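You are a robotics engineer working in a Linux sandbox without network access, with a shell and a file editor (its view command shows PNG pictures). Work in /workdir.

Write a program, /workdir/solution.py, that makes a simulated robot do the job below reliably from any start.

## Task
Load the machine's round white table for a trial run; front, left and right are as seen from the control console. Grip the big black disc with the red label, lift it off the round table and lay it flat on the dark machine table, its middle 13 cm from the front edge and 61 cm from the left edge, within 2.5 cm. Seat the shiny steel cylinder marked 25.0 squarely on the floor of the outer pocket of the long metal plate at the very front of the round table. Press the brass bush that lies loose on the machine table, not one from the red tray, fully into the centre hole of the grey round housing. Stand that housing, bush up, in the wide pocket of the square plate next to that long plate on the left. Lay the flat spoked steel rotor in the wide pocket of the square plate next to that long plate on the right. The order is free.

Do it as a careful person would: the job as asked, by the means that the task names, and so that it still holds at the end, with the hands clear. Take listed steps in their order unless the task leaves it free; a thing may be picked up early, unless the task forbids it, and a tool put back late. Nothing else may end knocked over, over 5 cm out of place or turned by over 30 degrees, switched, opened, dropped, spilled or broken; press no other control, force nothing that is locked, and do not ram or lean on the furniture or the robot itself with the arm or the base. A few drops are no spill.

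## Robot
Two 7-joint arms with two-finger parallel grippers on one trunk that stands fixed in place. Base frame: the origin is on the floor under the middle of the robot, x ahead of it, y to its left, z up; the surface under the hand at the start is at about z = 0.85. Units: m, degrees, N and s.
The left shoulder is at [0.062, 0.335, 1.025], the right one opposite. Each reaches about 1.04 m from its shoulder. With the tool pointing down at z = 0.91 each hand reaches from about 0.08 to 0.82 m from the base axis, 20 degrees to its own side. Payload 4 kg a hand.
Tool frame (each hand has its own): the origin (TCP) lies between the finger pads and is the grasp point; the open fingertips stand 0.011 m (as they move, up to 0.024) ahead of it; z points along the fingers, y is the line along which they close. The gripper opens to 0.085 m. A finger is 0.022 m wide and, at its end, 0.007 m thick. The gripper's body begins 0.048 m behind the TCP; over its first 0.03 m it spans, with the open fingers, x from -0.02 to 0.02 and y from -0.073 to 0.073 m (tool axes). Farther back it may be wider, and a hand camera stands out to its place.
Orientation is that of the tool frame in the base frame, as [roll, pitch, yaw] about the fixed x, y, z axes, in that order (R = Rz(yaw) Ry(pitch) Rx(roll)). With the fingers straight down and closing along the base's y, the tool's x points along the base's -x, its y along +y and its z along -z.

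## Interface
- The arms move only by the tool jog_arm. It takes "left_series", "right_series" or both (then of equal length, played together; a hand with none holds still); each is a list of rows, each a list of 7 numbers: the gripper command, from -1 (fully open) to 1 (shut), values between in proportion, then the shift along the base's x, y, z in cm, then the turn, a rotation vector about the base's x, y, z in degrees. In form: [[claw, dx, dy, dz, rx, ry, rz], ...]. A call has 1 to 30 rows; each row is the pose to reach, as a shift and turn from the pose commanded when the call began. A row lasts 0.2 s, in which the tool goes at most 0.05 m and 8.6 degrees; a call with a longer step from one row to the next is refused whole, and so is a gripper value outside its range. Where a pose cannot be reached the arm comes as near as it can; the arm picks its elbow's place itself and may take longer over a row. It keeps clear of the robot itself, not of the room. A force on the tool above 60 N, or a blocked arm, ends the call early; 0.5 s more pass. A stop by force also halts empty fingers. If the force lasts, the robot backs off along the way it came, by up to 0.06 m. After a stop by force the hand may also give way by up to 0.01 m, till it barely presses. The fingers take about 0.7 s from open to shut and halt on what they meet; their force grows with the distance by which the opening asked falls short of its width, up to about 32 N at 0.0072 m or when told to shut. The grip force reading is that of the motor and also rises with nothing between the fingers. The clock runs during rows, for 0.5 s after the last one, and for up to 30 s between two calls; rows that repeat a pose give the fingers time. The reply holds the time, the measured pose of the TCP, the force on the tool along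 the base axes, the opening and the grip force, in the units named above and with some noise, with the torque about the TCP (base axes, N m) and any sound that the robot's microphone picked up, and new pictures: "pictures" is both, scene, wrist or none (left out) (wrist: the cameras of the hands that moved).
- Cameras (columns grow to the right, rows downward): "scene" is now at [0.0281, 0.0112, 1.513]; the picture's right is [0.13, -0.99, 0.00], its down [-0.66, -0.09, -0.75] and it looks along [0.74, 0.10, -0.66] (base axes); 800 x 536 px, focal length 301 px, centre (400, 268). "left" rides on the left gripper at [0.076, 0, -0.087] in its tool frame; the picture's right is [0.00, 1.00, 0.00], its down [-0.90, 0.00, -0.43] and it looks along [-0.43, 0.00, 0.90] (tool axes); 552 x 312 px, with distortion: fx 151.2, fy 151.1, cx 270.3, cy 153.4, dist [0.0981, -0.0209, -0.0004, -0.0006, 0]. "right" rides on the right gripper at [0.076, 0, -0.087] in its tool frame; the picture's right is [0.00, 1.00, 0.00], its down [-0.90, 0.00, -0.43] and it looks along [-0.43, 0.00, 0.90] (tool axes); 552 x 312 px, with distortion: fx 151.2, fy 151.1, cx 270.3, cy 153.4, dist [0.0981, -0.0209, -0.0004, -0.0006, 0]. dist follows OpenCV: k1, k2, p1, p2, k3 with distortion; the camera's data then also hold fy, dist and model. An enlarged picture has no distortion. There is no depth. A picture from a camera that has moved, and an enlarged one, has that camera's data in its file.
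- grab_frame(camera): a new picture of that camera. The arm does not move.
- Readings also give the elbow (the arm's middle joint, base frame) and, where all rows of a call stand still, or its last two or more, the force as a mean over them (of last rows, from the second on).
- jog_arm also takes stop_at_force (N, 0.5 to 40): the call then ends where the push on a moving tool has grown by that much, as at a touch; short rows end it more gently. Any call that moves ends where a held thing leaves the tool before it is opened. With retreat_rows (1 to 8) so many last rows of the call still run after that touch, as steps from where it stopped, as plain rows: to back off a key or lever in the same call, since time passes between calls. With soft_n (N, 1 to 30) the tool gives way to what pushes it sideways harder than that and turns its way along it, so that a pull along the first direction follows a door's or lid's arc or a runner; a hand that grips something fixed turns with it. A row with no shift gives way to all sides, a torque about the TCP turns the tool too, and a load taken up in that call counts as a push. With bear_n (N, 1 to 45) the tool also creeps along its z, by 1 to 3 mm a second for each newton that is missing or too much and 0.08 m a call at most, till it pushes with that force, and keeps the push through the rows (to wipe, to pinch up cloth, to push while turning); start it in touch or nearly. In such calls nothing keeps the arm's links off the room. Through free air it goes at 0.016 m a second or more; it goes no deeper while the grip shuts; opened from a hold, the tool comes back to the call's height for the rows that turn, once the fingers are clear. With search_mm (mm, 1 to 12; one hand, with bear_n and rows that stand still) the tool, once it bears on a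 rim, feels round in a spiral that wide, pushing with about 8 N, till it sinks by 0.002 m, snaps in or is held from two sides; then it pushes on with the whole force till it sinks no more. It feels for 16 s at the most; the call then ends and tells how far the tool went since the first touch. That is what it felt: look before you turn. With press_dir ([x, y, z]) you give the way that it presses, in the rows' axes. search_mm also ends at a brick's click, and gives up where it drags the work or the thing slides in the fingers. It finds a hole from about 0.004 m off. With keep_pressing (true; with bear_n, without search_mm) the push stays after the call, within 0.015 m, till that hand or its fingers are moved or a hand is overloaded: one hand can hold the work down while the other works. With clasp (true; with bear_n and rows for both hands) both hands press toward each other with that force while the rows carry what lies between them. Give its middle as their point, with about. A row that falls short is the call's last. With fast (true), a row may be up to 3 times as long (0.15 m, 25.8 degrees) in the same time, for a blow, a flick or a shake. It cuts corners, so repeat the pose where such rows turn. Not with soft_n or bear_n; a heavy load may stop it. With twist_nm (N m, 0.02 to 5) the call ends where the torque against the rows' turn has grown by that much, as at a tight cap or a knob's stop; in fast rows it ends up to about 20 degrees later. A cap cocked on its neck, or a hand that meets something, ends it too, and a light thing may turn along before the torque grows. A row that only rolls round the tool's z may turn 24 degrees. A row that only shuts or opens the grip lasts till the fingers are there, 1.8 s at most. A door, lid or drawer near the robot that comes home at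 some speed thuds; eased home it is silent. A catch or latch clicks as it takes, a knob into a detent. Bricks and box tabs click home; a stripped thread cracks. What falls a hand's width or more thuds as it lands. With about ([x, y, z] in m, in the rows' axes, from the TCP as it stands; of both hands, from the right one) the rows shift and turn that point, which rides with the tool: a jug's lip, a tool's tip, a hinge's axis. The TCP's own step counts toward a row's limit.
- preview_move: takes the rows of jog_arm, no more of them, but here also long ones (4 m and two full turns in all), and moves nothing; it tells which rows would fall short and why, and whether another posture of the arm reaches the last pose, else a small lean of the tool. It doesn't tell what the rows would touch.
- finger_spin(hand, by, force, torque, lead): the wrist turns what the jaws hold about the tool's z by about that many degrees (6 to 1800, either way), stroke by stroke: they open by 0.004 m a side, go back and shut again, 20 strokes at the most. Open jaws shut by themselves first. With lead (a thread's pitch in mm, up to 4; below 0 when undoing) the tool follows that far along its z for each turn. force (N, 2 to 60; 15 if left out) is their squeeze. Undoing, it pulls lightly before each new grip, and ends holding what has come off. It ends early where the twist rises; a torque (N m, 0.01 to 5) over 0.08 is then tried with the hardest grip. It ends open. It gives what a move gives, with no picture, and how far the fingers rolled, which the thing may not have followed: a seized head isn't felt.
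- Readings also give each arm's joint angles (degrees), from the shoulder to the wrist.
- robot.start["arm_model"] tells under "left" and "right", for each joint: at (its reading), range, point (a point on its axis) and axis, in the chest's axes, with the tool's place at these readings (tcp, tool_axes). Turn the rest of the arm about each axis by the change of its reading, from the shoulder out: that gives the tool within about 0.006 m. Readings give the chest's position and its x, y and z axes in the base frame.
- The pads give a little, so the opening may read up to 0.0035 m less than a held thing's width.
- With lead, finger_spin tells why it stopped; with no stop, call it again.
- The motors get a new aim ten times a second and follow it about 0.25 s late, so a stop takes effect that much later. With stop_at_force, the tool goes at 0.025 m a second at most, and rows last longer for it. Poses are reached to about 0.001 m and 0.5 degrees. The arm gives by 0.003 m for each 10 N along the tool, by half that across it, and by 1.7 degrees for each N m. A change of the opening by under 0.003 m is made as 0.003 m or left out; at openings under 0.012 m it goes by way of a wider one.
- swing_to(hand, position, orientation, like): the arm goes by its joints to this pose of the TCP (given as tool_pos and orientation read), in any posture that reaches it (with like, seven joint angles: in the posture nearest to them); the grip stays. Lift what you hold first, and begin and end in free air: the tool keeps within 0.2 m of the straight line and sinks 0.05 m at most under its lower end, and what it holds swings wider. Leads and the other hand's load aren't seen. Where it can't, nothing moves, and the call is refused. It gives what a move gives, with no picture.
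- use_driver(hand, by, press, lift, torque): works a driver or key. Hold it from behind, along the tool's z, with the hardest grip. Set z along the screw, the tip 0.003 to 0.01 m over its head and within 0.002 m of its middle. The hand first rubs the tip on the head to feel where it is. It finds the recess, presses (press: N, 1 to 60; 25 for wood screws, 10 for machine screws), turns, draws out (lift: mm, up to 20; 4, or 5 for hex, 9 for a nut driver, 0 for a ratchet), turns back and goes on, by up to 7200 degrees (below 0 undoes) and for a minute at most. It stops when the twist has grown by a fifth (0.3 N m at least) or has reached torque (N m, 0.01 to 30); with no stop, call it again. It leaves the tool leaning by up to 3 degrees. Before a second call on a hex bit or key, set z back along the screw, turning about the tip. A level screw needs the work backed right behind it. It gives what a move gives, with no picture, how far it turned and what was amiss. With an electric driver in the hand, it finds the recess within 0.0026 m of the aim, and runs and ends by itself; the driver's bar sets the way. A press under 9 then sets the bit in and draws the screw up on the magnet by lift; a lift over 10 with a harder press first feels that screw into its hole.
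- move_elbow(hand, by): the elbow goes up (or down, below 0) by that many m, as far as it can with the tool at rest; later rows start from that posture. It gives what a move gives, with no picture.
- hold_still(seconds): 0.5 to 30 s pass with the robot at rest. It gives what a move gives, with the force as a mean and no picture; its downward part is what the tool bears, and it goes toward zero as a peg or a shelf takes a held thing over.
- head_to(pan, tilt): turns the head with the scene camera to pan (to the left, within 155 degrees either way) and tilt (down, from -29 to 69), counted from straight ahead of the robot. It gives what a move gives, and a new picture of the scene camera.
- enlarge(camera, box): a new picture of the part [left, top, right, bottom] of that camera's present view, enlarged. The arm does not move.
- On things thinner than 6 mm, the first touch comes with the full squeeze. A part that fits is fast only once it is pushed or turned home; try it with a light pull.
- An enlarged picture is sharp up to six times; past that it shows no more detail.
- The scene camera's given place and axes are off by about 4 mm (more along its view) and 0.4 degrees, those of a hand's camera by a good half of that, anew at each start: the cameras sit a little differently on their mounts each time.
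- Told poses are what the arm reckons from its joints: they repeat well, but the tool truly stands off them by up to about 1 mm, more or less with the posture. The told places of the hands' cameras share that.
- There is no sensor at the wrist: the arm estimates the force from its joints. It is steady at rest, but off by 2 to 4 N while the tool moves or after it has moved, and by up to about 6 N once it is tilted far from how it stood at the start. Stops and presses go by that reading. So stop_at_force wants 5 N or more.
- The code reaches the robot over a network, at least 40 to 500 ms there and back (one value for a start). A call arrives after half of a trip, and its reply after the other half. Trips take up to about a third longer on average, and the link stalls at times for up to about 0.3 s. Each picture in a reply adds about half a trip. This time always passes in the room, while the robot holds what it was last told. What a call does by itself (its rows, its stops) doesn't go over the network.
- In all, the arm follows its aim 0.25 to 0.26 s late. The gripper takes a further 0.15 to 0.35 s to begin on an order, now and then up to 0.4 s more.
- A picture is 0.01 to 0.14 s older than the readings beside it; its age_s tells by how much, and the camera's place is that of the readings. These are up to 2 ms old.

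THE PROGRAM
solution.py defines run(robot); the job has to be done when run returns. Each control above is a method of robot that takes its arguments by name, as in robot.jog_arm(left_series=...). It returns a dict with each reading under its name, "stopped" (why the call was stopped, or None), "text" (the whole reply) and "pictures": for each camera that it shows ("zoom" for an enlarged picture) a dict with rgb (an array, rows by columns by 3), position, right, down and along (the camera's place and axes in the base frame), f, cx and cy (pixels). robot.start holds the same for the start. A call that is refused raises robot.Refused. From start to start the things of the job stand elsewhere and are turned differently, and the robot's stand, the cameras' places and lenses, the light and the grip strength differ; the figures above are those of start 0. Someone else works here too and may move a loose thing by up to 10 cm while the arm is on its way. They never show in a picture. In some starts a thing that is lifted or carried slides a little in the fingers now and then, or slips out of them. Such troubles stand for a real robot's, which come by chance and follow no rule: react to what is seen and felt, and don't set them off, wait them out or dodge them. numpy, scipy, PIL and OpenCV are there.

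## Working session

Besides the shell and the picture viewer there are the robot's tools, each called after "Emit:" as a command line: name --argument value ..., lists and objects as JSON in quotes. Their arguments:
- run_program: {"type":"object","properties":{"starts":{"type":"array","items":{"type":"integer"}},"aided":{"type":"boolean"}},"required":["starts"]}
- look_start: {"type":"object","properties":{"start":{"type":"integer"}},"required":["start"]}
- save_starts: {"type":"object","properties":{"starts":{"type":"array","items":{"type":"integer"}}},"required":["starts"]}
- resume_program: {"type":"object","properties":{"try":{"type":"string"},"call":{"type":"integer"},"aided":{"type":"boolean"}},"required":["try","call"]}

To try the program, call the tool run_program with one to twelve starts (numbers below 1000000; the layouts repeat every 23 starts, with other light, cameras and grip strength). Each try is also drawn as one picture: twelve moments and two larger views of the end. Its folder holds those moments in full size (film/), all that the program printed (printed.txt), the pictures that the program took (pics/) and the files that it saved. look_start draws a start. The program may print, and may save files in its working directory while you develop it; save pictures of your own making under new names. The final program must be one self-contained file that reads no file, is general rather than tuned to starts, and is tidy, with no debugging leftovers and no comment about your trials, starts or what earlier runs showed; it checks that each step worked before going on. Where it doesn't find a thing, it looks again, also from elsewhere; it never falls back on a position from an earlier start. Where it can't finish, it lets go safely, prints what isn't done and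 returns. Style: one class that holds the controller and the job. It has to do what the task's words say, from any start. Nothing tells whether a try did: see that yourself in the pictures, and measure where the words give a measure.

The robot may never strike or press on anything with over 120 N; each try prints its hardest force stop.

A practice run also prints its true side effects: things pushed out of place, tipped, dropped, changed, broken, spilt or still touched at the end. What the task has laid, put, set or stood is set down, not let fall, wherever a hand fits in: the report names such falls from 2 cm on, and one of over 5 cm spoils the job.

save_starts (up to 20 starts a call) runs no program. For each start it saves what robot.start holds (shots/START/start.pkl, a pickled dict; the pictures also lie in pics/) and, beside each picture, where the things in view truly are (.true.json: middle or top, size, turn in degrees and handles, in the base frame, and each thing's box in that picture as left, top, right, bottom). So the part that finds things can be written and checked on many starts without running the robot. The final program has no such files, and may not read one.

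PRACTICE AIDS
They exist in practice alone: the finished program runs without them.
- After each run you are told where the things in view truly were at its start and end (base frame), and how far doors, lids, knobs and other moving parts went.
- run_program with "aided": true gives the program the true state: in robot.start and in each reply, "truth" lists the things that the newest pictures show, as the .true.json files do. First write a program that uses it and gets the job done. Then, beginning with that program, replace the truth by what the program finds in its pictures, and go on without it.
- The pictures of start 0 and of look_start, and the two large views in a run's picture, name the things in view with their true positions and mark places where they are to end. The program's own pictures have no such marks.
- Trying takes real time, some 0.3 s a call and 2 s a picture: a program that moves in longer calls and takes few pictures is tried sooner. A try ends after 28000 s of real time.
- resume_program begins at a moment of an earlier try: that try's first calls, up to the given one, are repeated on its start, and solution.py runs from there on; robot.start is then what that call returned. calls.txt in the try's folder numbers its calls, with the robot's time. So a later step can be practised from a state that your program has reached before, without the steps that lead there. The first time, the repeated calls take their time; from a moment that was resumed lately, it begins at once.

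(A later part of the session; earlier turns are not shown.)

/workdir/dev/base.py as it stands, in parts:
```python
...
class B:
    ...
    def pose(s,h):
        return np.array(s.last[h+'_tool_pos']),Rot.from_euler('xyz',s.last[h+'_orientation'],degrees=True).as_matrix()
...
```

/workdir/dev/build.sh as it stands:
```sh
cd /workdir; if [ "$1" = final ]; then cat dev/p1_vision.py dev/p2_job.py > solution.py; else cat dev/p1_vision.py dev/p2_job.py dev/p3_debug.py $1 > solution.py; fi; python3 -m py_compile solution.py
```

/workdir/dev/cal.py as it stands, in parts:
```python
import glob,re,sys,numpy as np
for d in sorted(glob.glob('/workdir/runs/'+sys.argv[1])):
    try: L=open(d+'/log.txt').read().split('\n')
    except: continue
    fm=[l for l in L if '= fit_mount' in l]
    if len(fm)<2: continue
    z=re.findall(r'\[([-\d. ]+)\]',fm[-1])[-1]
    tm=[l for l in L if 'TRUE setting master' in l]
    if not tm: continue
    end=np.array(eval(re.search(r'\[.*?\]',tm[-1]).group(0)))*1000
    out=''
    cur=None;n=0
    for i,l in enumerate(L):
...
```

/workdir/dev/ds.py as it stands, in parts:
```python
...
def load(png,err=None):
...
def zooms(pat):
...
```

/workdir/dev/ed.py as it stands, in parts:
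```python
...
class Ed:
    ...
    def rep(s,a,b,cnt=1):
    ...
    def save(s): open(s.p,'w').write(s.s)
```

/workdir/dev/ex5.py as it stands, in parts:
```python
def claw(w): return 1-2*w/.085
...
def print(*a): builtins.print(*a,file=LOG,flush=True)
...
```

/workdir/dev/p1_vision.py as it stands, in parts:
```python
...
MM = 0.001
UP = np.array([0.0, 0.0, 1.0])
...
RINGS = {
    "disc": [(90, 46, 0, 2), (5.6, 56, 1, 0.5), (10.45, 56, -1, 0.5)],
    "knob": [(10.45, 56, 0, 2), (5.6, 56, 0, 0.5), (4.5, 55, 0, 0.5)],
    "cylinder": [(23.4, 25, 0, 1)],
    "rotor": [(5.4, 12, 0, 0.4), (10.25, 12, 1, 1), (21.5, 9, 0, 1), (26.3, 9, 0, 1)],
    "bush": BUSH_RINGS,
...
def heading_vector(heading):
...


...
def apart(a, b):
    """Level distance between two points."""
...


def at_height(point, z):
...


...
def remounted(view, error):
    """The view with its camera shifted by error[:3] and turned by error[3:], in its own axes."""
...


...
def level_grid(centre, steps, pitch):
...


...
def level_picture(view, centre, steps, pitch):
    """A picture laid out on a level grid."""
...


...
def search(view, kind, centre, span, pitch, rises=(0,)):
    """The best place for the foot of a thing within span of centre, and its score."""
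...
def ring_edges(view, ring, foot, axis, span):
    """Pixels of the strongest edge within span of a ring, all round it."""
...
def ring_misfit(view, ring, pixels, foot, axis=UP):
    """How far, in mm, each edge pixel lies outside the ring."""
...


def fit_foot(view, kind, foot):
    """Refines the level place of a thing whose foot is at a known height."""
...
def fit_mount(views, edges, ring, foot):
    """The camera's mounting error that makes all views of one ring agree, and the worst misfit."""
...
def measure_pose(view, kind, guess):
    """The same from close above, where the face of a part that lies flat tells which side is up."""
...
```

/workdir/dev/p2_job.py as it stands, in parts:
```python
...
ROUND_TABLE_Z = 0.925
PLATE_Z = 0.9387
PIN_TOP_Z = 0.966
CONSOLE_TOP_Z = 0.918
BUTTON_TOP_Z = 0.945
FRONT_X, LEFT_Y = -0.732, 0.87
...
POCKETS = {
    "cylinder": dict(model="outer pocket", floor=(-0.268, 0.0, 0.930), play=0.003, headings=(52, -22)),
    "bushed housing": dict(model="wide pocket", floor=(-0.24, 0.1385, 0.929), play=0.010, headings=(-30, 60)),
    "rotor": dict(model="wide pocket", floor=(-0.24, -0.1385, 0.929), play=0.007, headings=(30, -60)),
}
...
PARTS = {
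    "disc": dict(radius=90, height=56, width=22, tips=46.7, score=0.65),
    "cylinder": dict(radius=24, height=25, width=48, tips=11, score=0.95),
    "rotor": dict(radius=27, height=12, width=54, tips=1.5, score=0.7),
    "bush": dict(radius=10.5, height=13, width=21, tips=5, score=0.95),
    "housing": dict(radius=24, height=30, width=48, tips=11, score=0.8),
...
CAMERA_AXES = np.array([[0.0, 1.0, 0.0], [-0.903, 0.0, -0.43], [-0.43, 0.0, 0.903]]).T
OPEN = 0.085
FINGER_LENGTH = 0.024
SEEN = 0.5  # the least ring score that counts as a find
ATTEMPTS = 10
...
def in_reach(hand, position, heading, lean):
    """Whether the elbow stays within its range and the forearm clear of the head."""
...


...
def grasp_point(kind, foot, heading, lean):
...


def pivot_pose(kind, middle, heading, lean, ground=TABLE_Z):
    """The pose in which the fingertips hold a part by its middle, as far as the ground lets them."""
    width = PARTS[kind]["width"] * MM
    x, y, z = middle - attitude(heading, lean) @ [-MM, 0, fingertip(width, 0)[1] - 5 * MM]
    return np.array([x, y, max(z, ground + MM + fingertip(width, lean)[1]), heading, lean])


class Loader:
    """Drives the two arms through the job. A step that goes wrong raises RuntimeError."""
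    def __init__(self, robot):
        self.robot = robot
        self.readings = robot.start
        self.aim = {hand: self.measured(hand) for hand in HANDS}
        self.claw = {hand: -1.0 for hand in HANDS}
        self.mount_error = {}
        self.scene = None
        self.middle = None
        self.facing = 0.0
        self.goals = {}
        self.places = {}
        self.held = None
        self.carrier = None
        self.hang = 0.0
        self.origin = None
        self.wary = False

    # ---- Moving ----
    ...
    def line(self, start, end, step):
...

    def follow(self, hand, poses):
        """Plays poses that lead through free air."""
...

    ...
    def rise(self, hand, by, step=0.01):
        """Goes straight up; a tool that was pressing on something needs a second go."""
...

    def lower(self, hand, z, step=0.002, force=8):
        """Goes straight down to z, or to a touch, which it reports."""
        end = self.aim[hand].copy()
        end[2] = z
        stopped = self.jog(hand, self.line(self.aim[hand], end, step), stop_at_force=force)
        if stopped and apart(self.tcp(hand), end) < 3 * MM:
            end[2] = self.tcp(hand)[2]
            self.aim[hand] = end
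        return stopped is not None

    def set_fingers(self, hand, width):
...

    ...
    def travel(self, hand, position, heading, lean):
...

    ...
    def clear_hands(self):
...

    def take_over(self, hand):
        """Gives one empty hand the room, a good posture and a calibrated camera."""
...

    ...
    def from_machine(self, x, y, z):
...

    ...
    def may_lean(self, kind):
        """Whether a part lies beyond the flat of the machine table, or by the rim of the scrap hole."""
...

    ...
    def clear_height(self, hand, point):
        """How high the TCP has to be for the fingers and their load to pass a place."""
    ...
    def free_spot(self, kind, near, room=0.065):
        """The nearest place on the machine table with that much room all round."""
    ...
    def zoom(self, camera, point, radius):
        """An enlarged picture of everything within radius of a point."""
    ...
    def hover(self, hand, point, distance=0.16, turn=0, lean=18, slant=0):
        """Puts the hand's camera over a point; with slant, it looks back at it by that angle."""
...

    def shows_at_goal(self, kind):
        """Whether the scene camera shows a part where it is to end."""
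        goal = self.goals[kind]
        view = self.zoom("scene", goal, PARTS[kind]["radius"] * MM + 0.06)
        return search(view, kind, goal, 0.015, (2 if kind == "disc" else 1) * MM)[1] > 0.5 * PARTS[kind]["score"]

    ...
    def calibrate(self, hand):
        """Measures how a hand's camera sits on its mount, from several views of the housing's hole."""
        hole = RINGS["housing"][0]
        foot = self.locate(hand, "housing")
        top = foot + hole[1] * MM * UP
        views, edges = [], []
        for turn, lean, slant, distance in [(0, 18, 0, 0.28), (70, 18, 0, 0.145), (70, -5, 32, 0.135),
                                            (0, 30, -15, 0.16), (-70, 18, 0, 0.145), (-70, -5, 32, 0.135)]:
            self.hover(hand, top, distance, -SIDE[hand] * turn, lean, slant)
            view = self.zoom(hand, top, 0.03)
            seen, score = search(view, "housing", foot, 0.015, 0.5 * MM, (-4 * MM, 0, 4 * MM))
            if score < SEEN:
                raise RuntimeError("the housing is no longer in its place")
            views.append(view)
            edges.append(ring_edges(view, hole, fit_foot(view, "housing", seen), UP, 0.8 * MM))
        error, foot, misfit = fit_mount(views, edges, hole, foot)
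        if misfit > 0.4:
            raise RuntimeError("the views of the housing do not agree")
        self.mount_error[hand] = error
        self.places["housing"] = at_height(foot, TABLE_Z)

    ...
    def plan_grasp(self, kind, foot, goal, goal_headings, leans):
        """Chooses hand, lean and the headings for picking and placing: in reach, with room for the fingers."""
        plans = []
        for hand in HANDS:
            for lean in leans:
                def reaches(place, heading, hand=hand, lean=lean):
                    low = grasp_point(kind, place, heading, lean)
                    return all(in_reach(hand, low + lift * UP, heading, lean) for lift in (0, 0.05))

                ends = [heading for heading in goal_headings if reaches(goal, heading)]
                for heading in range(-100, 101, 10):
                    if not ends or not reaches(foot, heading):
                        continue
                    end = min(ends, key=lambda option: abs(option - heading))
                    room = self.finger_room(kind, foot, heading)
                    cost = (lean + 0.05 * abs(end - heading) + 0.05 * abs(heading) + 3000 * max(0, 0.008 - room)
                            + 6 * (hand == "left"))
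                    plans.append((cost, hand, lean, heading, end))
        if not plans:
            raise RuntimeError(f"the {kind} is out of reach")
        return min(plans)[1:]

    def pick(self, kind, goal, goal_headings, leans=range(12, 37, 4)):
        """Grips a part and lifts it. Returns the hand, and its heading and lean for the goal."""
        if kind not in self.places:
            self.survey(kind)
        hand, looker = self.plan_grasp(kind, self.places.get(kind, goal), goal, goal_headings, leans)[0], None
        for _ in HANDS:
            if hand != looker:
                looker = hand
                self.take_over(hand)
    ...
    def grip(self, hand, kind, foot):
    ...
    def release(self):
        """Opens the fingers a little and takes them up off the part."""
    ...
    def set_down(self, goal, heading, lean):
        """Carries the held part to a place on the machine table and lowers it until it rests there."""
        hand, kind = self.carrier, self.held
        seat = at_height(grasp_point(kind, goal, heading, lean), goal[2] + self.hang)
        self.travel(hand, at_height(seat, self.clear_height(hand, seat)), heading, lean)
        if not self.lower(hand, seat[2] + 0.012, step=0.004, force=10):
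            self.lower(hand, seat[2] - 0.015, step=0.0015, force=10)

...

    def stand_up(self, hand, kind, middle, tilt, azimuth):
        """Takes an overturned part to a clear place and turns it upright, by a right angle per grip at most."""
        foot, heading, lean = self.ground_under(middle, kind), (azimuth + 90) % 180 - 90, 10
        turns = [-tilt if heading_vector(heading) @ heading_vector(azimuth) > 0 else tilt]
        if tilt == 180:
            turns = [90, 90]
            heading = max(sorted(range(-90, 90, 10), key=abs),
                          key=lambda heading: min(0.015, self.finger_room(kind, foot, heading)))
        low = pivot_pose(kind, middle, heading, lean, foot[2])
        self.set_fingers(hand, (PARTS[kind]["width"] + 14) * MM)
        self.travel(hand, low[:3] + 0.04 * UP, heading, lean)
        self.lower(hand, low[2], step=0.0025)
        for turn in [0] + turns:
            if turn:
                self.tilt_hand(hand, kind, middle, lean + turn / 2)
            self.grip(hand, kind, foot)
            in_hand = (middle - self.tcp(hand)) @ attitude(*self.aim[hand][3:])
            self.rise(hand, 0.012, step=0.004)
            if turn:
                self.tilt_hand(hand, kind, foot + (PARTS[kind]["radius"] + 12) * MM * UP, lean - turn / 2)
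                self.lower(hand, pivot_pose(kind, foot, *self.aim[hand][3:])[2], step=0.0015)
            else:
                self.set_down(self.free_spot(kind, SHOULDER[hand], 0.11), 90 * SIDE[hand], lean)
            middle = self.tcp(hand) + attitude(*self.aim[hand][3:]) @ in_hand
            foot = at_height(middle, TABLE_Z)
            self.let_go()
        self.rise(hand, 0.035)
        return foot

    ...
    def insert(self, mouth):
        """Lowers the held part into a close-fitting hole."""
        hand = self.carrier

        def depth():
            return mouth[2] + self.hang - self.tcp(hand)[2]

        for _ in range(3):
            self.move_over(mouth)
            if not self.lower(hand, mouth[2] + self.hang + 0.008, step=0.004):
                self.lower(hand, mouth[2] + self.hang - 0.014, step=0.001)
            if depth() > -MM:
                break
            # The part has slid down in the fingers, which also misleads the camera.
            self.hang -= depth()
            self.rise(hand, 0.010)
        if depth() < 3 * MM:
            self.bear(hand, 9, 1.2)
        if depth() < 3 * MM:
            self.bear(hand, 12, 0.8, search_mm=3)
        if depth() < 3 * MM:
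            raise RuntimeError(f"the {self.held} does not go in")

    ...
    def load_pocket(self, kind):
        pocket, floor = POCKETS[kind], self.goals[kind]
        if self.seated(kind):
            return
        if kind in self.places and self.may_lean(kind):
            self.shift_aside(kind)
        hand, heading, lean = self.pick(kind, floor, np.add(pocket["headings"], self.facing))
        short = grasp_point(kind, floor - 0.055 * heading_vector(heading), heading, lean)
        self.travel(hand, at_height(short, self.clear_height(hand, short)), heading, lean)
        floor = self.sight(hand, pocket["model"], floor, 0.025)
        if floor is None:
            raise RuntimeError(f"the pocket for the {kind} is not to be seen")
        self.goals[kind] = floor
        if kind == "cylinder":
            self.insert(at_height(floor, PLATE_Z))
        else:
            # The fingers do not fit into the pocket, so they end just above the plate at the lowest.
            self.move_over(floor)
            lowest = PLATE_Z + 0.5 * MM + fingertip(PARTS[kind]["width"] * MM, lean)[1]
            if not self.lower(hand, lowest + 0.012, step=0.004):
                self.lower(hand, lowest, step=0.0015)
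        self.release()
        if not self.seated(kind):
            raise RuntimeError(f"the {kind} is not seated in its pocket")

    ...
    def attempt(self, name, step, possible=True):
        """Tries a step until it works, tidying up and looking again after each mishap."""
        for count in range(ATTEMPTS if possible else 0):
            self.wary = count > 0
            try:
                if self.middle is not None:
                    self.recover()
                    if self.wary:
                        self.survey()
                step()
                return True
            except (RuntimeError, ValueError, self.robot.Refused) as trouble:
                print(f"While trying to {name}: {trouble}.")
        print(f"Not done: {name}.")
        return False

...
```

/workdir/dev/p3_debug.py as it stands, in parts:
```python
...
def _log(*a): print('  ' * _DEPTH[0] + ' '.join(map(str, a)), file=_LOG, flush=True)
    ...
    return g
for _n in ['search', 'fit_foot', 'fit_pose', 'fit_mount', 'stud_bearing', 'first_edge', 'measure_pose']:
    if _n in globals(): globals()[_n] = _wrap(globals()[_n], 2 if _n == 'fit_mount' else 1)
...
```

View /workdir/dev/m.png

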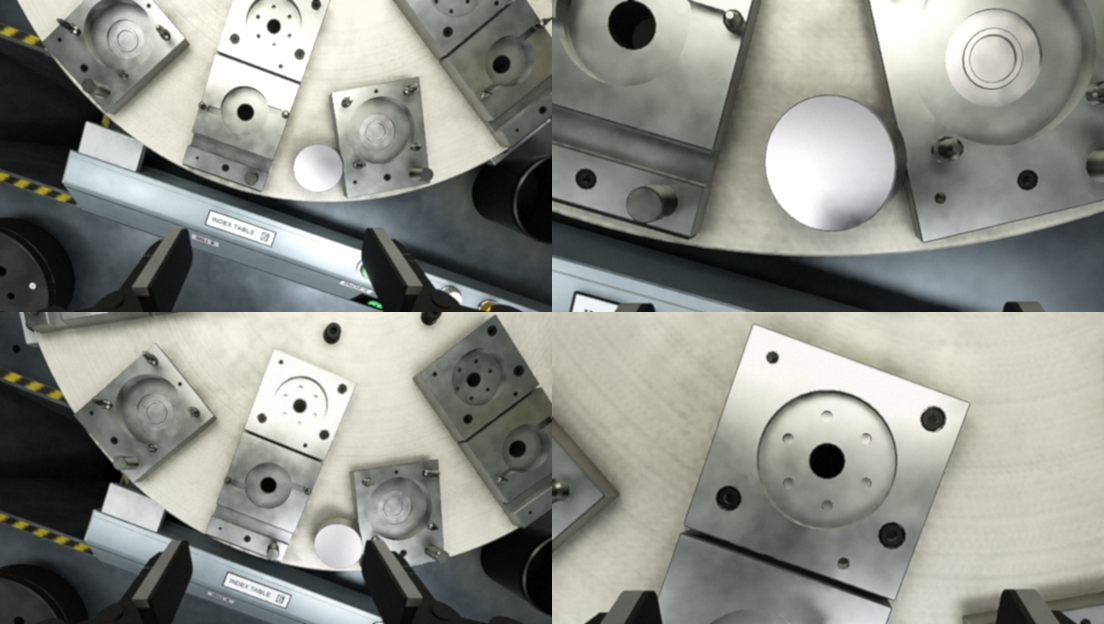

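```bash
cd /workdir; cat > dev/slips.py <<'E'
import glob,re,sys
NAME={'disc':'disc','cylinder':'setting master','rotor':'rotor','bush':'brass bush','bushed housing':'tall housing'}
for d in sorted(glob.glob('/workdir/runs/'+sys.argv[1])):
    try: L=open(d+'/log.txt').read().split('\n')
    except: continue
    m=re.search(r'TRUE disc \[(.*?), (.*?),',L[0]+L[1]+L[2]+L[3])
    if not m: continue
    ox,oy=float(m[1])+.22,float(m[2])+.035
    tg=0
    for i,l in enumerate(L):
        m=re.search(r'#(\d+) jog_a \w ([\d.]+) \[(.*?)\].* w ([\d.]+)',l)
        if m and '= pick' in ''.join(L[i+1:i+3]): tg=float(m[2])
        if 'held thing left' in l:
            k=next((re.search(r'the ([a-z ]+) slipped',x)[1] for x in L[i:i+14] if 'slipped' in x),None)
            if not k: continue
            T=[x for x in L[:i+32] if 'TRUE '+NAME[k] in x][-1]
            c=eval(re.search(r'\[.*?\]',T)[0]); p=[float(v)/1000 for v in m[3].split()]
            print(d.split('/')[-1],m[1],k[:8],'dt %.1f'%(float(m[2])-tg),'at %.3f %.3f %.3f'%(p[0]-ox,p[1]-oy,p[2]),'-> %.3f %.3f %.3f'%(c[0]-ox,c[1]-oy,c[2]),re.search(r'\] (\d+) ',T)[1])
E
python3 dev/slips.py '0*' | grep -v " disc \| bush "
```

```text
011_start6 172 rotor dt 1.4 at -0.564 -0.198 0.924 -> -0.575 -0.212 0.856 0Traceback (most recent call last):
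  File "/workdir/dev/slips.py", line 14, in <module>
    k=next((re.search(r'the ([a-z ]+) slipped',x)[1] for x in L[i:i+14] if 'slipped' in x),None)
  File "/workdir/dev/slips.py", line 14, in <genexpr>
    k=next((re.search(r'the ([a-z ]+) slipped',x)[1] for x in L[i:i+14] if 'slipped' in x),None)
            ~~~~~~~~~~~~~~~~~~~~~~~~~~~~~~~~~~~~~^^^
TypeError: 'NoneType' object is not subscriptable
```

```bash
cd /workdir; sed -i "s/if 'slipped' in x)/if 'slipped out' in x)/" dev/slips.py; python3 dev/slips.py '0*' | grep -v " disc \| bush "; ls runs | grep -c "^0[12]"
```

```text
011_start6 172 rotor dt 1.4 at -0.564 -0.198 0.924 -> -0.575 -0.212 0.856 0
61Traceback (most recent call last):
  File "/workdir/dev/slips.py", line 14, in <module>
    k=next((re.search(r'the ([a-z ]+) slipped',x)[1] for x in L[i:i+14] if 'slipped out' in x),None)
  File "/workdir/dev/slips.py", line 14, in <genexpr>
    k=next((re.search(r'the ([a-z ]+) slipped',x)[1] for x in L[i:i+14] if 'slipped out' in x),None)
            ~~~~~~~~~~~~~~~~~~~~~~~~~~~~~~~~~~~~~^^^
TypeError: 'NoneType' object is not subscriptable
```

```bash
cd /workdir; sed -i "s/if 'slipped out' in x)/if re.search(r'the ([a-z ]+) slipped',x))/" dev/slips.py; python3 dev/slips.py '0*' | grep -v " disc \| bush "
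```

```text
011_start6 172 rotor dt 1.4 at -0.564 -0.198 0.924 -> -0.575 -0.212 0.856 0
013_start1 352 rotor dt 71.4 at -0.537 -0.210 0.887 -> -0.537 -0.200 0.856 0Traceback (most recent call last):
  File "/workdir/dev/slips.py", line 16, in <module>
    T=[x for x in L[:i+32] if 'TRUE '+NAME[k] in x][-1]
                                      ~~~~^^^
KeyError: 'housing'
```

```bash
cd /workdir; sed -i "s/NAME={/NAME={'housing':'tall housing',/" dev/slips.py; python3 dev/slips.py '0*' | grep -v " disc \| bush " | grep -v "^013\|^015\|^016"
```

```text
011_start6 172 rotor dt 1.4 at -0.564 -0.198 0.924 -> -0.575 -0.212 0.856 0
014_start11 115 cylinder dt 2.0 at -0.508 -0.035 0.964 -> -0.538 -0.027 0.862 0
017_start13 252 bushed h dt 1.9 at -0.577 0.423 0.923 -> -0.587 0.452 0.865 0
017_start13 272 bushed h dt 1.7 at -0.569 0.408 0.936 -> -0.576 0.425 0.865 0
017_start13 336 cylinder dt 154.8 at -0.574 -0.210 0.906 -> -0.580 -0.259 0.862 180
017_start13 388 cylinder dt 2.1 at -0.551 -0.260 0.916 -> -0.575 -0.302 0.862 0
017_start13 691 rotor dt 569.7 at -0.671 -0.210 0.884 -> -0.666 -0.212 0.856 0
018_start16 197 bushed h dt 42.7 at -0.623 -0.116 0.911 -> -0.626 -0.084 0.865 0
018_start16 312 cylinder dt 278.4 at -0.537 -0.240 0.902 -> -0.565 -0.223 0.862 0
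018_start16 334 cylinder dt 1.9 at -0.529 -0.186 0.943 -> -0.538 -0.202 0.862 0
018_start16 357 cylinder dt 8.1 at -0.268 0.000 1.013 -> -0.280 -0.017 0.951 0
018_start16 438 cylinder dt 1.7 at -0.517 -0.006 0.960 -> -0.530 -0.003 0.862 0
018_start16 537 rotor dt 184.6 at -0.539 0.060 0.886 -> -0.537 0.063 0.856 180
018_start16 556 rotor dt 224.2 at -0.572 -0.135 0.906 -> -0.580 -0.095 0.853 180
020_start18 175 cylinder dt 2.6 at -0.581 0.020 0.917 -> -0.630 0.021 0.862 0
020_start22 145 rotor dt 1.4 at -0.526 -0.312 0.933 -> -0.527 -0.320 0.856 0
023_start44 182 rotor dt 2.0 at -0.582 -0.396 0.906 -> -0.565 -0.446 0.856 0
023_start75 143 rotor dt 1.9 at -0.492 -0.370 0.954 -> -0.497 -0.388 0.856 0
024_start101 221 cylinder dt 5.0 at -0.540 0.002 0.924 -> -0.553 -0.006 0.862 0
024_start104 166 cylinder dt 4.1 at -0.448 0.000 0.966 -> -0.509 -0.001 0.862 0
024_start104 191 cylinder dt 1.6 at -0.515 -0.003 0.960 -> -0.509 -0.003 0.862 0
024_start105 120 cylinder dt 2.6 at -0.521 -0.113 0.958 -> -0.531 -0.114 0.862 0
024_start105 140 cylinder dt 5.1 at -0.301 -0.045 1.013 -> -0.296 -0.091 0.944 162
024_start105 350 rotor dt 4.4 at -0.468 -0.122 0.954 -> -0.494 -0.137 0.856 0
```

```bash
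cd /workdir; f() { grep -v "enlarge\|= fit_foot\|> sight\|= search\|> inspect\|> plan\|> move_over\|> feel\|= inspect" | sed 's/^ *//; s/jog_a //; s/stop_at_force/saf/; s/ J ([-0-9,]*)//; s/setting master//; s/stopped in row [0-9]* (right hand): //; s/the force on the tool.*/TOUCH/' | cut -c1-$1; }; L=runs/024_start101/log.txt; n=$(grep -n "sight right outer pocket" $L | head -1 | cut -d: -f1); m=$(grep -n "not seated" $L | head -1 | cut -d: -f1); sed -n "$n,${m}p" $L | f 170 | head -34; echo; L=runs/024_start102/log.txt; n=$(grep -n "sight right outer pocket" $L | head -1 | cut -d: -f1); m=$(grep -n "not go in" $L | head -1 | cut -d: -f1); sed -n "$n,${m}p" $L | f 250; python3 dev/cal.py '024*' | cut -c1-13,31-
```

```text
= sight right outer pocket [684.8 -100.1 930.0] -> [680.7 -99.2 930.0]
> insert [680.7 -99.2 938.7]
= sight right cylinder [634.7 -79.9 978.8] -> [635.3 -79.6 978.8]
#194 r 374.4 [680.5 -99.5 1012.5] (179.9,-12.1,-22.2) F (-0.7,-0.5,-2.3) w 47.6  
TRUE  [0.682, -0.1, 0.991] 0 [0.978, 1.004]
#195 r 376.9 [681.2 -99.4 979.7] (179.8,-12.1,-22.1) F (0.1,0.7,-2.6) w 47.6 {'saf': 8} 
TRUE  [0.682, -0.1, 0.958] 0 [0.945, 0.971]
#196 r 380.4 [680.9 -99.6 972.9] (179.8,-12.1,-22.1) F (-0.6,-0.4,-0.4) w 47.6 {'saf': 8} TOUCH
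TRUE  [0.682, -0.1, 0.951] 1 [0.938, 0.964]
#197 r 382.2 [681.0 -99.6 972.8] (179.7,-12.2,-22.1) F (-1.8,-0.7,5.6) w 47.6 {'bear_n': 9} 
#198 r 390.8 [682.3 -100.4 969.5] (-179.8,-13.3,-21.7) F (-0.7,-1.6,-1.7) w 47.6 {'bear_n': 12, 'search_mm': 3} it sank and bears again, or is held from two sides; the co
TRUE  [0.683, -0.101, 0.948] 10 [0.931, 0.965]
> release 
#199 r 392.4 [682.3 -100.4 969.6] (-179.8,-13.3,-21.7) F (-1.1,-1.7,0.1) w 57.1  
#200 r 394.0 [682.5 -100.5 1004.3] (-179.8,-13.3,-21.8) F (-0.6,-1.9,0.1) w 57.1  
> seated cylinder
#201 r 395.8 [682.5 -100.4 1004.3] (-179.8,-13.3,-21.7) F (-0.6,-1.9,0.2) w 85.3  
#202 r 398.7 [638.3 -114.8 1012.5] (-179.9,-18.1,20.5) F (0.1,-0.9,-0.4) w 85.3  
= sight right cylinder [680.7 -99.2 930.0] -> [683.7 -100.3 930.0]
= seated cylinder -> False
!! load_pocket RuntimeError('the cylinder is not seated in its pocket')

TRUE  [0.636, -0.026, 0.991] 0 [0.979, 1.004]
= sight right outer pocket [687.7 -45.6 930.0] -> [682.1 -51.3 930.0]
> insert [682.1 -51.3 938.7]
= sight right cylinder [636.5 -26.3 979.1] -> [637.1 -27.6 979.1]
#131 r 319.8 [681.0 -49.9 1012.7] (-180,-12.1,-21.5) F (-0.4,-0.7,-4) w 47.5  
TRUE  [0.681, -0.05, 0.991] 0 [0.979, 1.004]
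#132 r 322.6 [680.8 -49.8 981.4] (-180,-12.1,-21.5) F (-1.9,0.5,-2) w 47.5 {'saf': 8} 
TRUE  [0.681, -0.05, 0.96] 0 [0.947, 0.972]
#133 r 326.5 [681.4 -49.5 972.9] (-179.9,-12.1,-21.5) F (-0.5,0.9,-0.1) w 47.5 {'saf': 8} TOUCH
TRUE  [0.681, -0.05, 0.951] 1 [0.939, 0.964]
#134 r 328.7 [681.5 -49.7 972.4] (-180,-12.2,-21.5) F (-0.5,0.5,5.4) w 47.5 {'bear_n': 9} 
TRUE  [0.681, -0.05, 0.951] 3 [0.937, 0.965]
#135 r 337.0 [683.8 -51.0 969.7] (-179,-12.4,-21.8) F (-0.6,1.8,-2.5) w 47.5 {'bear_n': 12, 'search_mm': 3} it sank and bears again, or is held from two sides; the commanded pose is now the measured one
TRUE  [0.683, -0.051, 0.949] 11 [0.931, 0.966]
!! insert RuntimeError('the cylinder does not go in')
024_start100   pocket err [-1.1 -0.2] held err [ 0.3 -0.8] tot [-1.4  0.6] 0
024_start101 4  pocket err [-1.3  0.8] held err [0.3 0.4] tot [-1.6  0.4] 0
024_start102 1  pocket err [ 0.1 -1.3] held err [ 1.1 -1.6] tot [-1.   0.3] 1
024_start103  pocket err [ 0.  -1.2] held err [ 0.2 -0.8] tot [-0.2 -0.4] 0
024_start104   pocket err [-0.1 -1. ] held err [ 0.9 -1.3] tot [-1.   0.3] 0
024_start105   0
024_start106   pocket err [-0.8 -0.6] held err [ 0.7 -1.2] tot [-1.5  0.6] 0
024_start107   pocket err [ 0.3 -0.4] held err [0.6 0. ] tot [-0.3 -0.4] 0
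024_start108 1  pocket err [1.3 0.6] held err [1.9 0.4] tot [-0.6  0.2] 0
024_start109 pocket err [ 0.3 -0.3] held err [0.2 0. ] tot [ 0.1 -0.3] 0
024_start110   pocket err [-0.3 -0.1] held err [ 0.6 -0.2] tot [-0.9  0.1] 0
024_start111   pocket err [-0.7  0.7] held err [-0.6  0.5] tot [-0.1  0.2] 0
```

```bash
cd /workdir; cat > dev/cy.py <<'E'
import glob,re,sys
for d in sorted(glob.glob('/workdir/runs/'+sys.argv[1])):
    L=open(d+'/log.txt').read().split('\n'); on=0; out=[]
    for l in L:
        if '= sight' in l and 'outer pocket' in l: on=1; out.append('||')
        if not on: continue
        m=re.search(r'jog_a \w [\d.]+ \[(.*?)\]',l)
        if m and on==1 and ('bear_n' in l or 'changed' in l or 'stop_at' in l): out.append(('S' if 'search' in l else 'B' if 'bear' in l else 'L')+m[1].split()[2])
        m=re.search(r'TRUE setting master \[(.*?)\] (\d+)',l)
        if m and float(m[1].split(',')[2])<.953: out.append('(%s t%s)'%(m[1].split(',')[2][3:],m[2]))
        if '> release' in l: on=2; out.append('R')
        if '= feel' in l: out.append('f')
        if '= seated' in l or '!! load' in l: out.append(l.split()[-1]); on=0
    print(d.split('_')[-1],' '.join(out))
E
python3 dev/cy.py '02[134]*' | cut -c1-230
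```

```text
start18 || L980.2 L963.8 (943 t0) R (942 t0) f f f f True
start21 || L980.1 L972.1 (951 t1) B971.8 (951 t2) S963.4 (943 t0) R (942 t0) f f f f True
start44 || L980.3 L972.9 (951 t0) B972.8 (951 t1) S964.1 (943 t0) R (942 t0) f f f f True
start50 || L981.0 L967.7 (946 t5) R f (942 t0) f f f f f f f True
start44 || L979.8 L963.3 (943 t0) R (942 t0) f f f f True
start61 || L978.9 L972.4 (952 t0) B972.3 (951 t0) S963.3 (943 t0) R (942 t0) f f f f True
start75 || L979.2 L972.1 (951 t0) B972.1 S963.3 (943 t0) R (942 t0) f f f f True
start100 || L981.2 L972.5 (952 t0) B972.5 S964.1 (943 t2) R (942 t0) f f f f True
start101 || L979.7 L972.9 (951 t1) B972.8 S969.5 (948 t10) R False || L979.9 L972.9 (951 t0) B972.9 S969.2 (948 t9) R (948 t8) f (947 t7) f (942 t0) f f f f f f True
start102 || L981.4 L972.9 (951 t1) B972.4 (951 t3) S969.7 (949 t11) in') || L980.0 L971.9 (951 t2) B971.9 S963.4 (943 t0) R (942 t0) f f f f True
start103 || L979.2 L972.2 (951 t0) B972.2 S963.3 (943 t0) R (942 t0) f f f f True
start104 || L979.6 L972.6 (952 t0) B972.6 (951 t0) S963.6 (943 t0) R (942 t0) f f f f True
start105 
start106 || L979.6 L975.2 (951 t0) L982.2 L981.8 (952 t0) L989.8 L981.6 (952 t0) B981.6 (951 t0) S972.8 (943 t0) R (942 t0) f f f f True
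start107 || L978.9 L971.7 (951 t0) B971.7 (951 t1) S966.9 (947 t6) R (942 t0) f f f f True
start108 || L979.5 L972.6 (951 t0) B972.4 (951 t1) S963.6 (942 t0) R f f f f True
start109 || L979.2 L963.0 (943 t0) R (942 t0) f f f f True
start110 || L979.4 L972.0 (951 t0) B972.0 (951 t0) S963.2 (943 t0) R (942 t0) f f f f True
start111 || L979.6 L972.1 (951 t0) B971.7 (951 t2) S963.9 (943 t1) R (942 t0) f f f f True
```

```bash
cd /workdir; cat > dev/c3.py <<'E'
exec(open('/workdir/dev/ds.py').read())
Z=[z for z in zooms('024_start101') if z['cam']=='left' and z['stack'][-1:]==['calibrate']]
for k in (0,6,12):
    cal=Z[k:k+6]
    views=[load(z['file']) for z in cal]; hole=RINGS['housing'][0]
    edges=[ring_edges(v,hole,fit_foot(v,'housing',z['found']),UP,.8*MM) for v,z in zip(views,cal)]
    e,foot,m=fit_mount(views,edges,hole,cal[0]['guess'])
    print((e*1000).round(1),round(m,2),[(z['n'],z['score'],len(p),round(float(np.median(abs(ring_misfit(remounted(v,e),hole,p,foot)))),2),round(z['found'][2]*1000)) for v,p,z in zip(views,edges,cal)])
    if k==0:
        I=[]
        for v,p in zip(views,edges):
            im=v['rgb'].copy()
            for q in p.round().astype(int): im[q[1],q[0]]=(255,0,0)
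            c=p.mean(0).astype(int); I.append(cv2.resize(cv2.getRectSubPix(im,(150,150),(float(c[0]),float(c[1]))),(200,200)))
        Image.fromarray(np.hstack(I)).save('/workdir/dev/m.png')
E
python3 dev/c3.py
```

```text
[ 2.6 -0.4  2.9  1.1  4.5 -2.1] 0.4 [(11, 0.816, 120, 0.2, 854), (13, 0.8038, 120, 0.22, 854), (15, 0.84, 120, 0.24, 854), (17, 0.8249, 120, 0.37, 854), (19, 0.8315, 120, 0.22, 854), (21, 0.83, 120, 0.24, 854)]
[ 2.6 -1.1  1.4 -2.7  3.8 -1.9] 0.42 [(34, 0.8162, 120, 0.22, 854), (36, 0.8188, 120, 0.24, 854), (38, 0.8254, 120, 0.29, 854), (40, 0.8251, 120, 0.42, 854), (42, 0.8242, 120, 0.22, 854), (44, 0.8246, 120, 0.27, 854)]
[ 3.2 -0.6  2.  -0.4  0.7 -1.4] 0.17 [(57, 0.814, 120, 0.22, 854), (59, 0.8135, 120, 0.25, 854), (61, 0.8284, 120, 0.25, 854), (63, 0.8086, 120, 0.18, 854), (65, 0.8443, 120, 0.15, 854), (67, 0.8288, 120, 0.26, 854)]
```

View /workdir/dev/m.png

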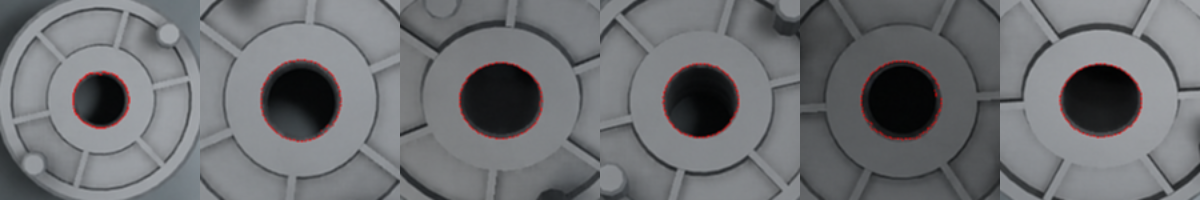

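```bash
cd /workdir; sed -n '/^def best_pose/,/^def stud_bearing/p' dev/p1_vision.py
```

```text
def best_pose(view, kind, centre, span, pitch):
    """How a part most likely lies within span of centre: score, its middle, and tilt and azimuth of its axis."""
    pieces, poses = SHAPES[kind]["pieces"], []
    steps, pad = np.full(2, int(span / pitch)), int(1.6 * max(pieces)[0] * MM / pitch)
    for tilt, height in SHAPES[kind]["rests"].items():
        middle = centre + height * MM * UP
        edges = thin_edges(level_picture(view, middle, steps + pad, pitch))
        distance, nearest = ndimage.distance_transform_edt(edges == 0, return_indices=True)
        field = edges[tuple(nearest)] * np.exp(-(distance / 2.2) ** 2)
        grid = level_grid(middle, steps, pitch)
        tint = brassiness(colours(view, grid), pitch) if kind == "bush" else 1
        for azimuth in range(1, 360, 4) if tilt % 180 else [0]:
            axis = np.cos(np.radians(tilt)) * UP + np.sin(np.radians(tilt)) * heading_vector(azimuth)
            outline = thin_edges(sketch(pieces, axis, view["position"] - middle, pad, pitch))
            score = tint * correlate(field, outline / np.count_nonzero(outline))
            best = np.unravel_index(np.argmax(score), score.shape)
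            poses.append((float(score[best]), grid[best], tilt, azimuth))
    return max(poses, key=lambda pose: pose[0])


def measure_pose(view, kind, guess):
    """The same from close above, where the face of a part that lies flat tells which side is up."""
    middle = best_pose(view, kind, guess, 0.03, MM)[1]
    score, middle, tilt, azimuth = best_pose(view, kind, at_height(middle, guess[2]), 0.01, 0.4 * MM)
    if tilt % 180 == 0:
        (inner, outer, share), plain = SHAPES[kind]["band"], SHAPES[kind]["plain"]
        radius = np.linalg.norm(level_grid(0, (50, 50), 0.5), axis=2)
        edges = thin_edges(level_picture(view, middle, (50, 50), 0.5 * MM))[(inner <= radius) & (radius < outer)]
        tilt = plain if abs(edges).mean() < share else 180 - plain
    return score, middle, tilt, azimuth


def stud_bearing(view, foot):
```

```bash
cd /workdir/dev; cat > e1.py <<'E'
from ed import Ed
e=Ed('p1_vision.py')
e.rep('"cylinder": [(23.4, 25, 0, 1)],','"cylinder": [(23.4, 23.8, 0, 1)],',1)
e.rep('''def stud_bearing(''','''def change(before, after, centre, steps, pitch):
    """Where on a level grid two views from one place differ most, and by what share of the brightness."""
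    ratio = np.log((level_picture(after, centre, steps, pitch) + 20) / (level_picture(before, centre, steps, pitch) + 20))
    amount = cv2.GaussianBlur(np.nan_to_num(abs(ratio - np.nanmedian(ratio, (0, 1)))).mean(2), (0, 0), 0.012 / pitch)
    best = np.unravel_index(np.argmax(amount), amount.shape)
    return level_grid(centre, steps, pitch)[best], float(amount[best])


def stud_bearing(''',1)
e.save()
e=Ed('p2_job.py')
e.rep("play=0.003,","play=0.006,",1)
e.rep('''        if depth() < 3 * MM:
            raise RuntimeError(f"the {self.held} does not go in")''','''        if depth() < 2 * MM:
            raise RuntimeError(f"the {self.held} does not go in")''',1)
e.rep("if misfit > 0.4:","if misfit > 0.6:",1)
e.rep("CONSOLE_TOP_Z = 0.918\n","CONSOLE_Z = 0.905\nCONSOLE_TOP_Z = 0.918\n",1)
e.rep("        self.wary = False\n","        self.tidy_view = None\n        self.mishaps = 0\n",1)
e.rep('''        for count in range(ATTEMPTS if possible else 0):
            self.wary = count > 0
''','''        for count in range(ATTEMPTS if possible else 0):
            self.mishaps = count
''',1)
e.s=e.s.replace("self.wary","self.mishaps")
e.rep("self.lower(hand, seat[2] - 0.015, step=0.0015, force=10)","self.lower(hand, seat[2] - 0.025, step=0.0015, force=10)",1)
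e.rep('''    def stand_up(self''','''    def straddle(self, hand, kind, middle, heading, lean, ground):
        """Lowers the open fingers on both sides of a part's middle, or until they touch something."""
        low = pivot_pose(kind, middle, heading, lean, ground)
        self.set_fingers(hand, (PARTS[kind]["width"] + 14) * MM)
        self.travel(hand, at_height(low, self.clear_height(hand, low)), heading, lean)
        if self.lower(hand, low[2], step=0.0025):
            self.rise(hand, MM)

    def fetch_back(self, kind):
        """Looks for a part that has fallen on the round table or the console, and puts it on the machine table."""
        place, amount = change(self.tidy_view, self.view_round_table(), self.from_machine(-0.27, 0, PLATE_Z),
                               (70, 130), 2 * MM)
        if amount < 0.08:
            return
        grounds = (ROUND_TABLE_Z, PLATE_Z) if apart(place, self.middle) < 0.365 else (CONSOLE_Z,)
        spot = self.free_spot(kind, place, 0.09)
        hand = self.plan_grasp(kind, place, spot, [0], LEANS)[0]
        self.take_over(hand)
        self.set_fingers(hand, OPEN)
        for _ in range(2):
            self.hover(hand, place)
            view = self.zoom(hand, place, 0.07)
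            score, place, tilt, azimuth = max((measure_pose(view, kind, at_height(place, z)) for z in grounds),
                                              key=lambda pose: pose[0])
        if score < 0.3:
            return
        # Pins and plates may be in the fingers' way, so each attempt comes from another side.
        wish = azimuth if tilt == 90 else POCKETS[kind]["headings"][0] + 70 * (self.mishaps - 1)
        foot = at_height(place, grounds[0])
        _, lean, heading = min((abs((heading - wish + 90) % 180 - 90) + lean, lean, heading)
                               for heading in range(-100, 101, 5) for lean in LEANS
                               if can_grasp(hand, kind, foot, heading, lean))
        self.straddle(hand, kind, place - 0.01 * UP, heading, lean, foot[2])
        self.grip(hand, kind, foot)
        self.rise(hand, 0.012, step=0.004)
        self.set_down(spot, heading, lean)
        self.release()

    def stand_up(self''',1)
e.rep('''        low = pivot_pose(kind, middle, heading, lean, foot[2])
        self.set_fingers(hand, (PARTS[kind]["width"] + 14) * MM)
        self.travel(hand, low[:3] + 0.04 * UP, heading, lean)
        self.lower(hand, low[2], step=0.0025)
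''','''        self.straddle(hand, kind, middle, heading, lean, foot[2])
''',1)
e.rep("self.travel(hand, at_height(low, self.clear_height(hand, low)), heading, lean)\n        if self.lower(hand, low[2]","self.travel(hand, at_height(low, max(low[2] + 0.04, self.clear_height(hand, low))), heading, lean)\n        if self.lower(hand, low[2]",1)
e.rep('''def pivot_pose(''','''def can_grasp(hand, kind, foot, heading, lean):
    low = grasp_point(kind, foot, heading, lean)
    return all(in_reach(hand, low + lift * UP, heading, lean) for lift in (0, 0.05))


def pivot_pose(''',1)
e.rep('''                def reaches(place, heading, hand=hand, lean=lean):
                    low = grasp_point(kind, place, heading, lean)
                    return all(in_reach(hand, low + lift * UP, heading, lean) for lift in (0, 0.05))

                ends = [heading for heading in goal_headings if reaches(goal, heading)]
''','''                ends = [heading for heading in goal_headings if can_grasp(hand, kind, goal, heading, lean)]
''',1)
e.rep("not reaches(foot, heading)","not can_grasp(hand, kind, foot, heading, lean)",1)
e.rep("leans=range(12, 37, 4)","leans=LEANS",1)
e.rep("OPEN = 0.085\n","LEANS = range(12, 37, 4)  # a leaning hand reaches farther\nOPEN = 0.085\n",1)
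e.rep('''    def shows_at_goal(''','''    def view_round_table(self):
        self.clear_hands()
        return self.zoom("scene", self.from_machine(-0.28, 0, PLATE_Z), 0.17)

    def shows_at_goal(''',1)
e.rep('''            return
        if kind in self.places and self.may_lean(kind):
''','''            return
        if self.mishaps and self.tidy_view:
            self.fetch_back(kind)
        else:
            self.tidy_view = self.view_round_table()
        if kind in self.places and self.may_lean(kind):
''',1)
e.rep('''        for count in range(ATTEMPTS if possible else 0):
''','''        self.tidy_view = None
        for count in range(ATTEMPTS if possible else 0):
''',1)
e.save()
e=Ed('p3_debug.py')
e.rep("['search', ","['change', 'search', ",1)
e.save()
E
cat ed.py | head -8; python3 e1.py; cat > extra.py <<'E'

_mo = Loader.move_over
def _move_over(s, point):
    k = s.held; cnt = s.__dict__.setdefault('_cnt', {}); rng = s.__dict__.setdefault('_rng', np.random.default_rng(int(abs(s.middle[0]) * 1e7)))
    if k in POCKETS and cnt.get(k, 0) < 2 and s.mishaps < 4:
        cnt[k] = cnt.get(k, 0) + 1; h = s.carrier
        p = s.aim[h].copy(); p[:2] += rng.uniform([-0.02, -0.06], [0.03, 0.06]); p[2] += 0.012; p[4] += rng.choice([0, 15, 30])
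        s.follow(h, s.line(s.aim[h], p, 0.02))
        q = p.copy(); q[:2] += 0.07 * heading_vector(rng.choice([-1, 1]) * rng.uniform(70, 120))[:2]
        s.claw[h] = -1.0; _log('DROP', k)
        s.follow(h, s.line(p, q, 0.024))
    _mo(s, point)
Loader.move_over = _move_over
E
cd ..; sh dev/build.sh dev/extra.py
```

```text
import re
class Ed:
    def __init__(s,p): s.p='/workdir/dev/'+p; s.s=open(s.p).read()
    def rep(s,a,b,cnt=1):
        assert s.s.count(a)==cnt,(a,s.s.count(a)); s.s=s.s.replace(a,b)
    def meth(s,name,new):
        m=re.search(r'    def '+name+r'\(.*?(?=\n    def |\n    # ----|\n\ndef run)',s.s,re.S)
        s.s=s.s[:m.start()]+(new.strip('\n')+'\n' if new else '')+s.s[m.end()+(0 if new else 1):]
```

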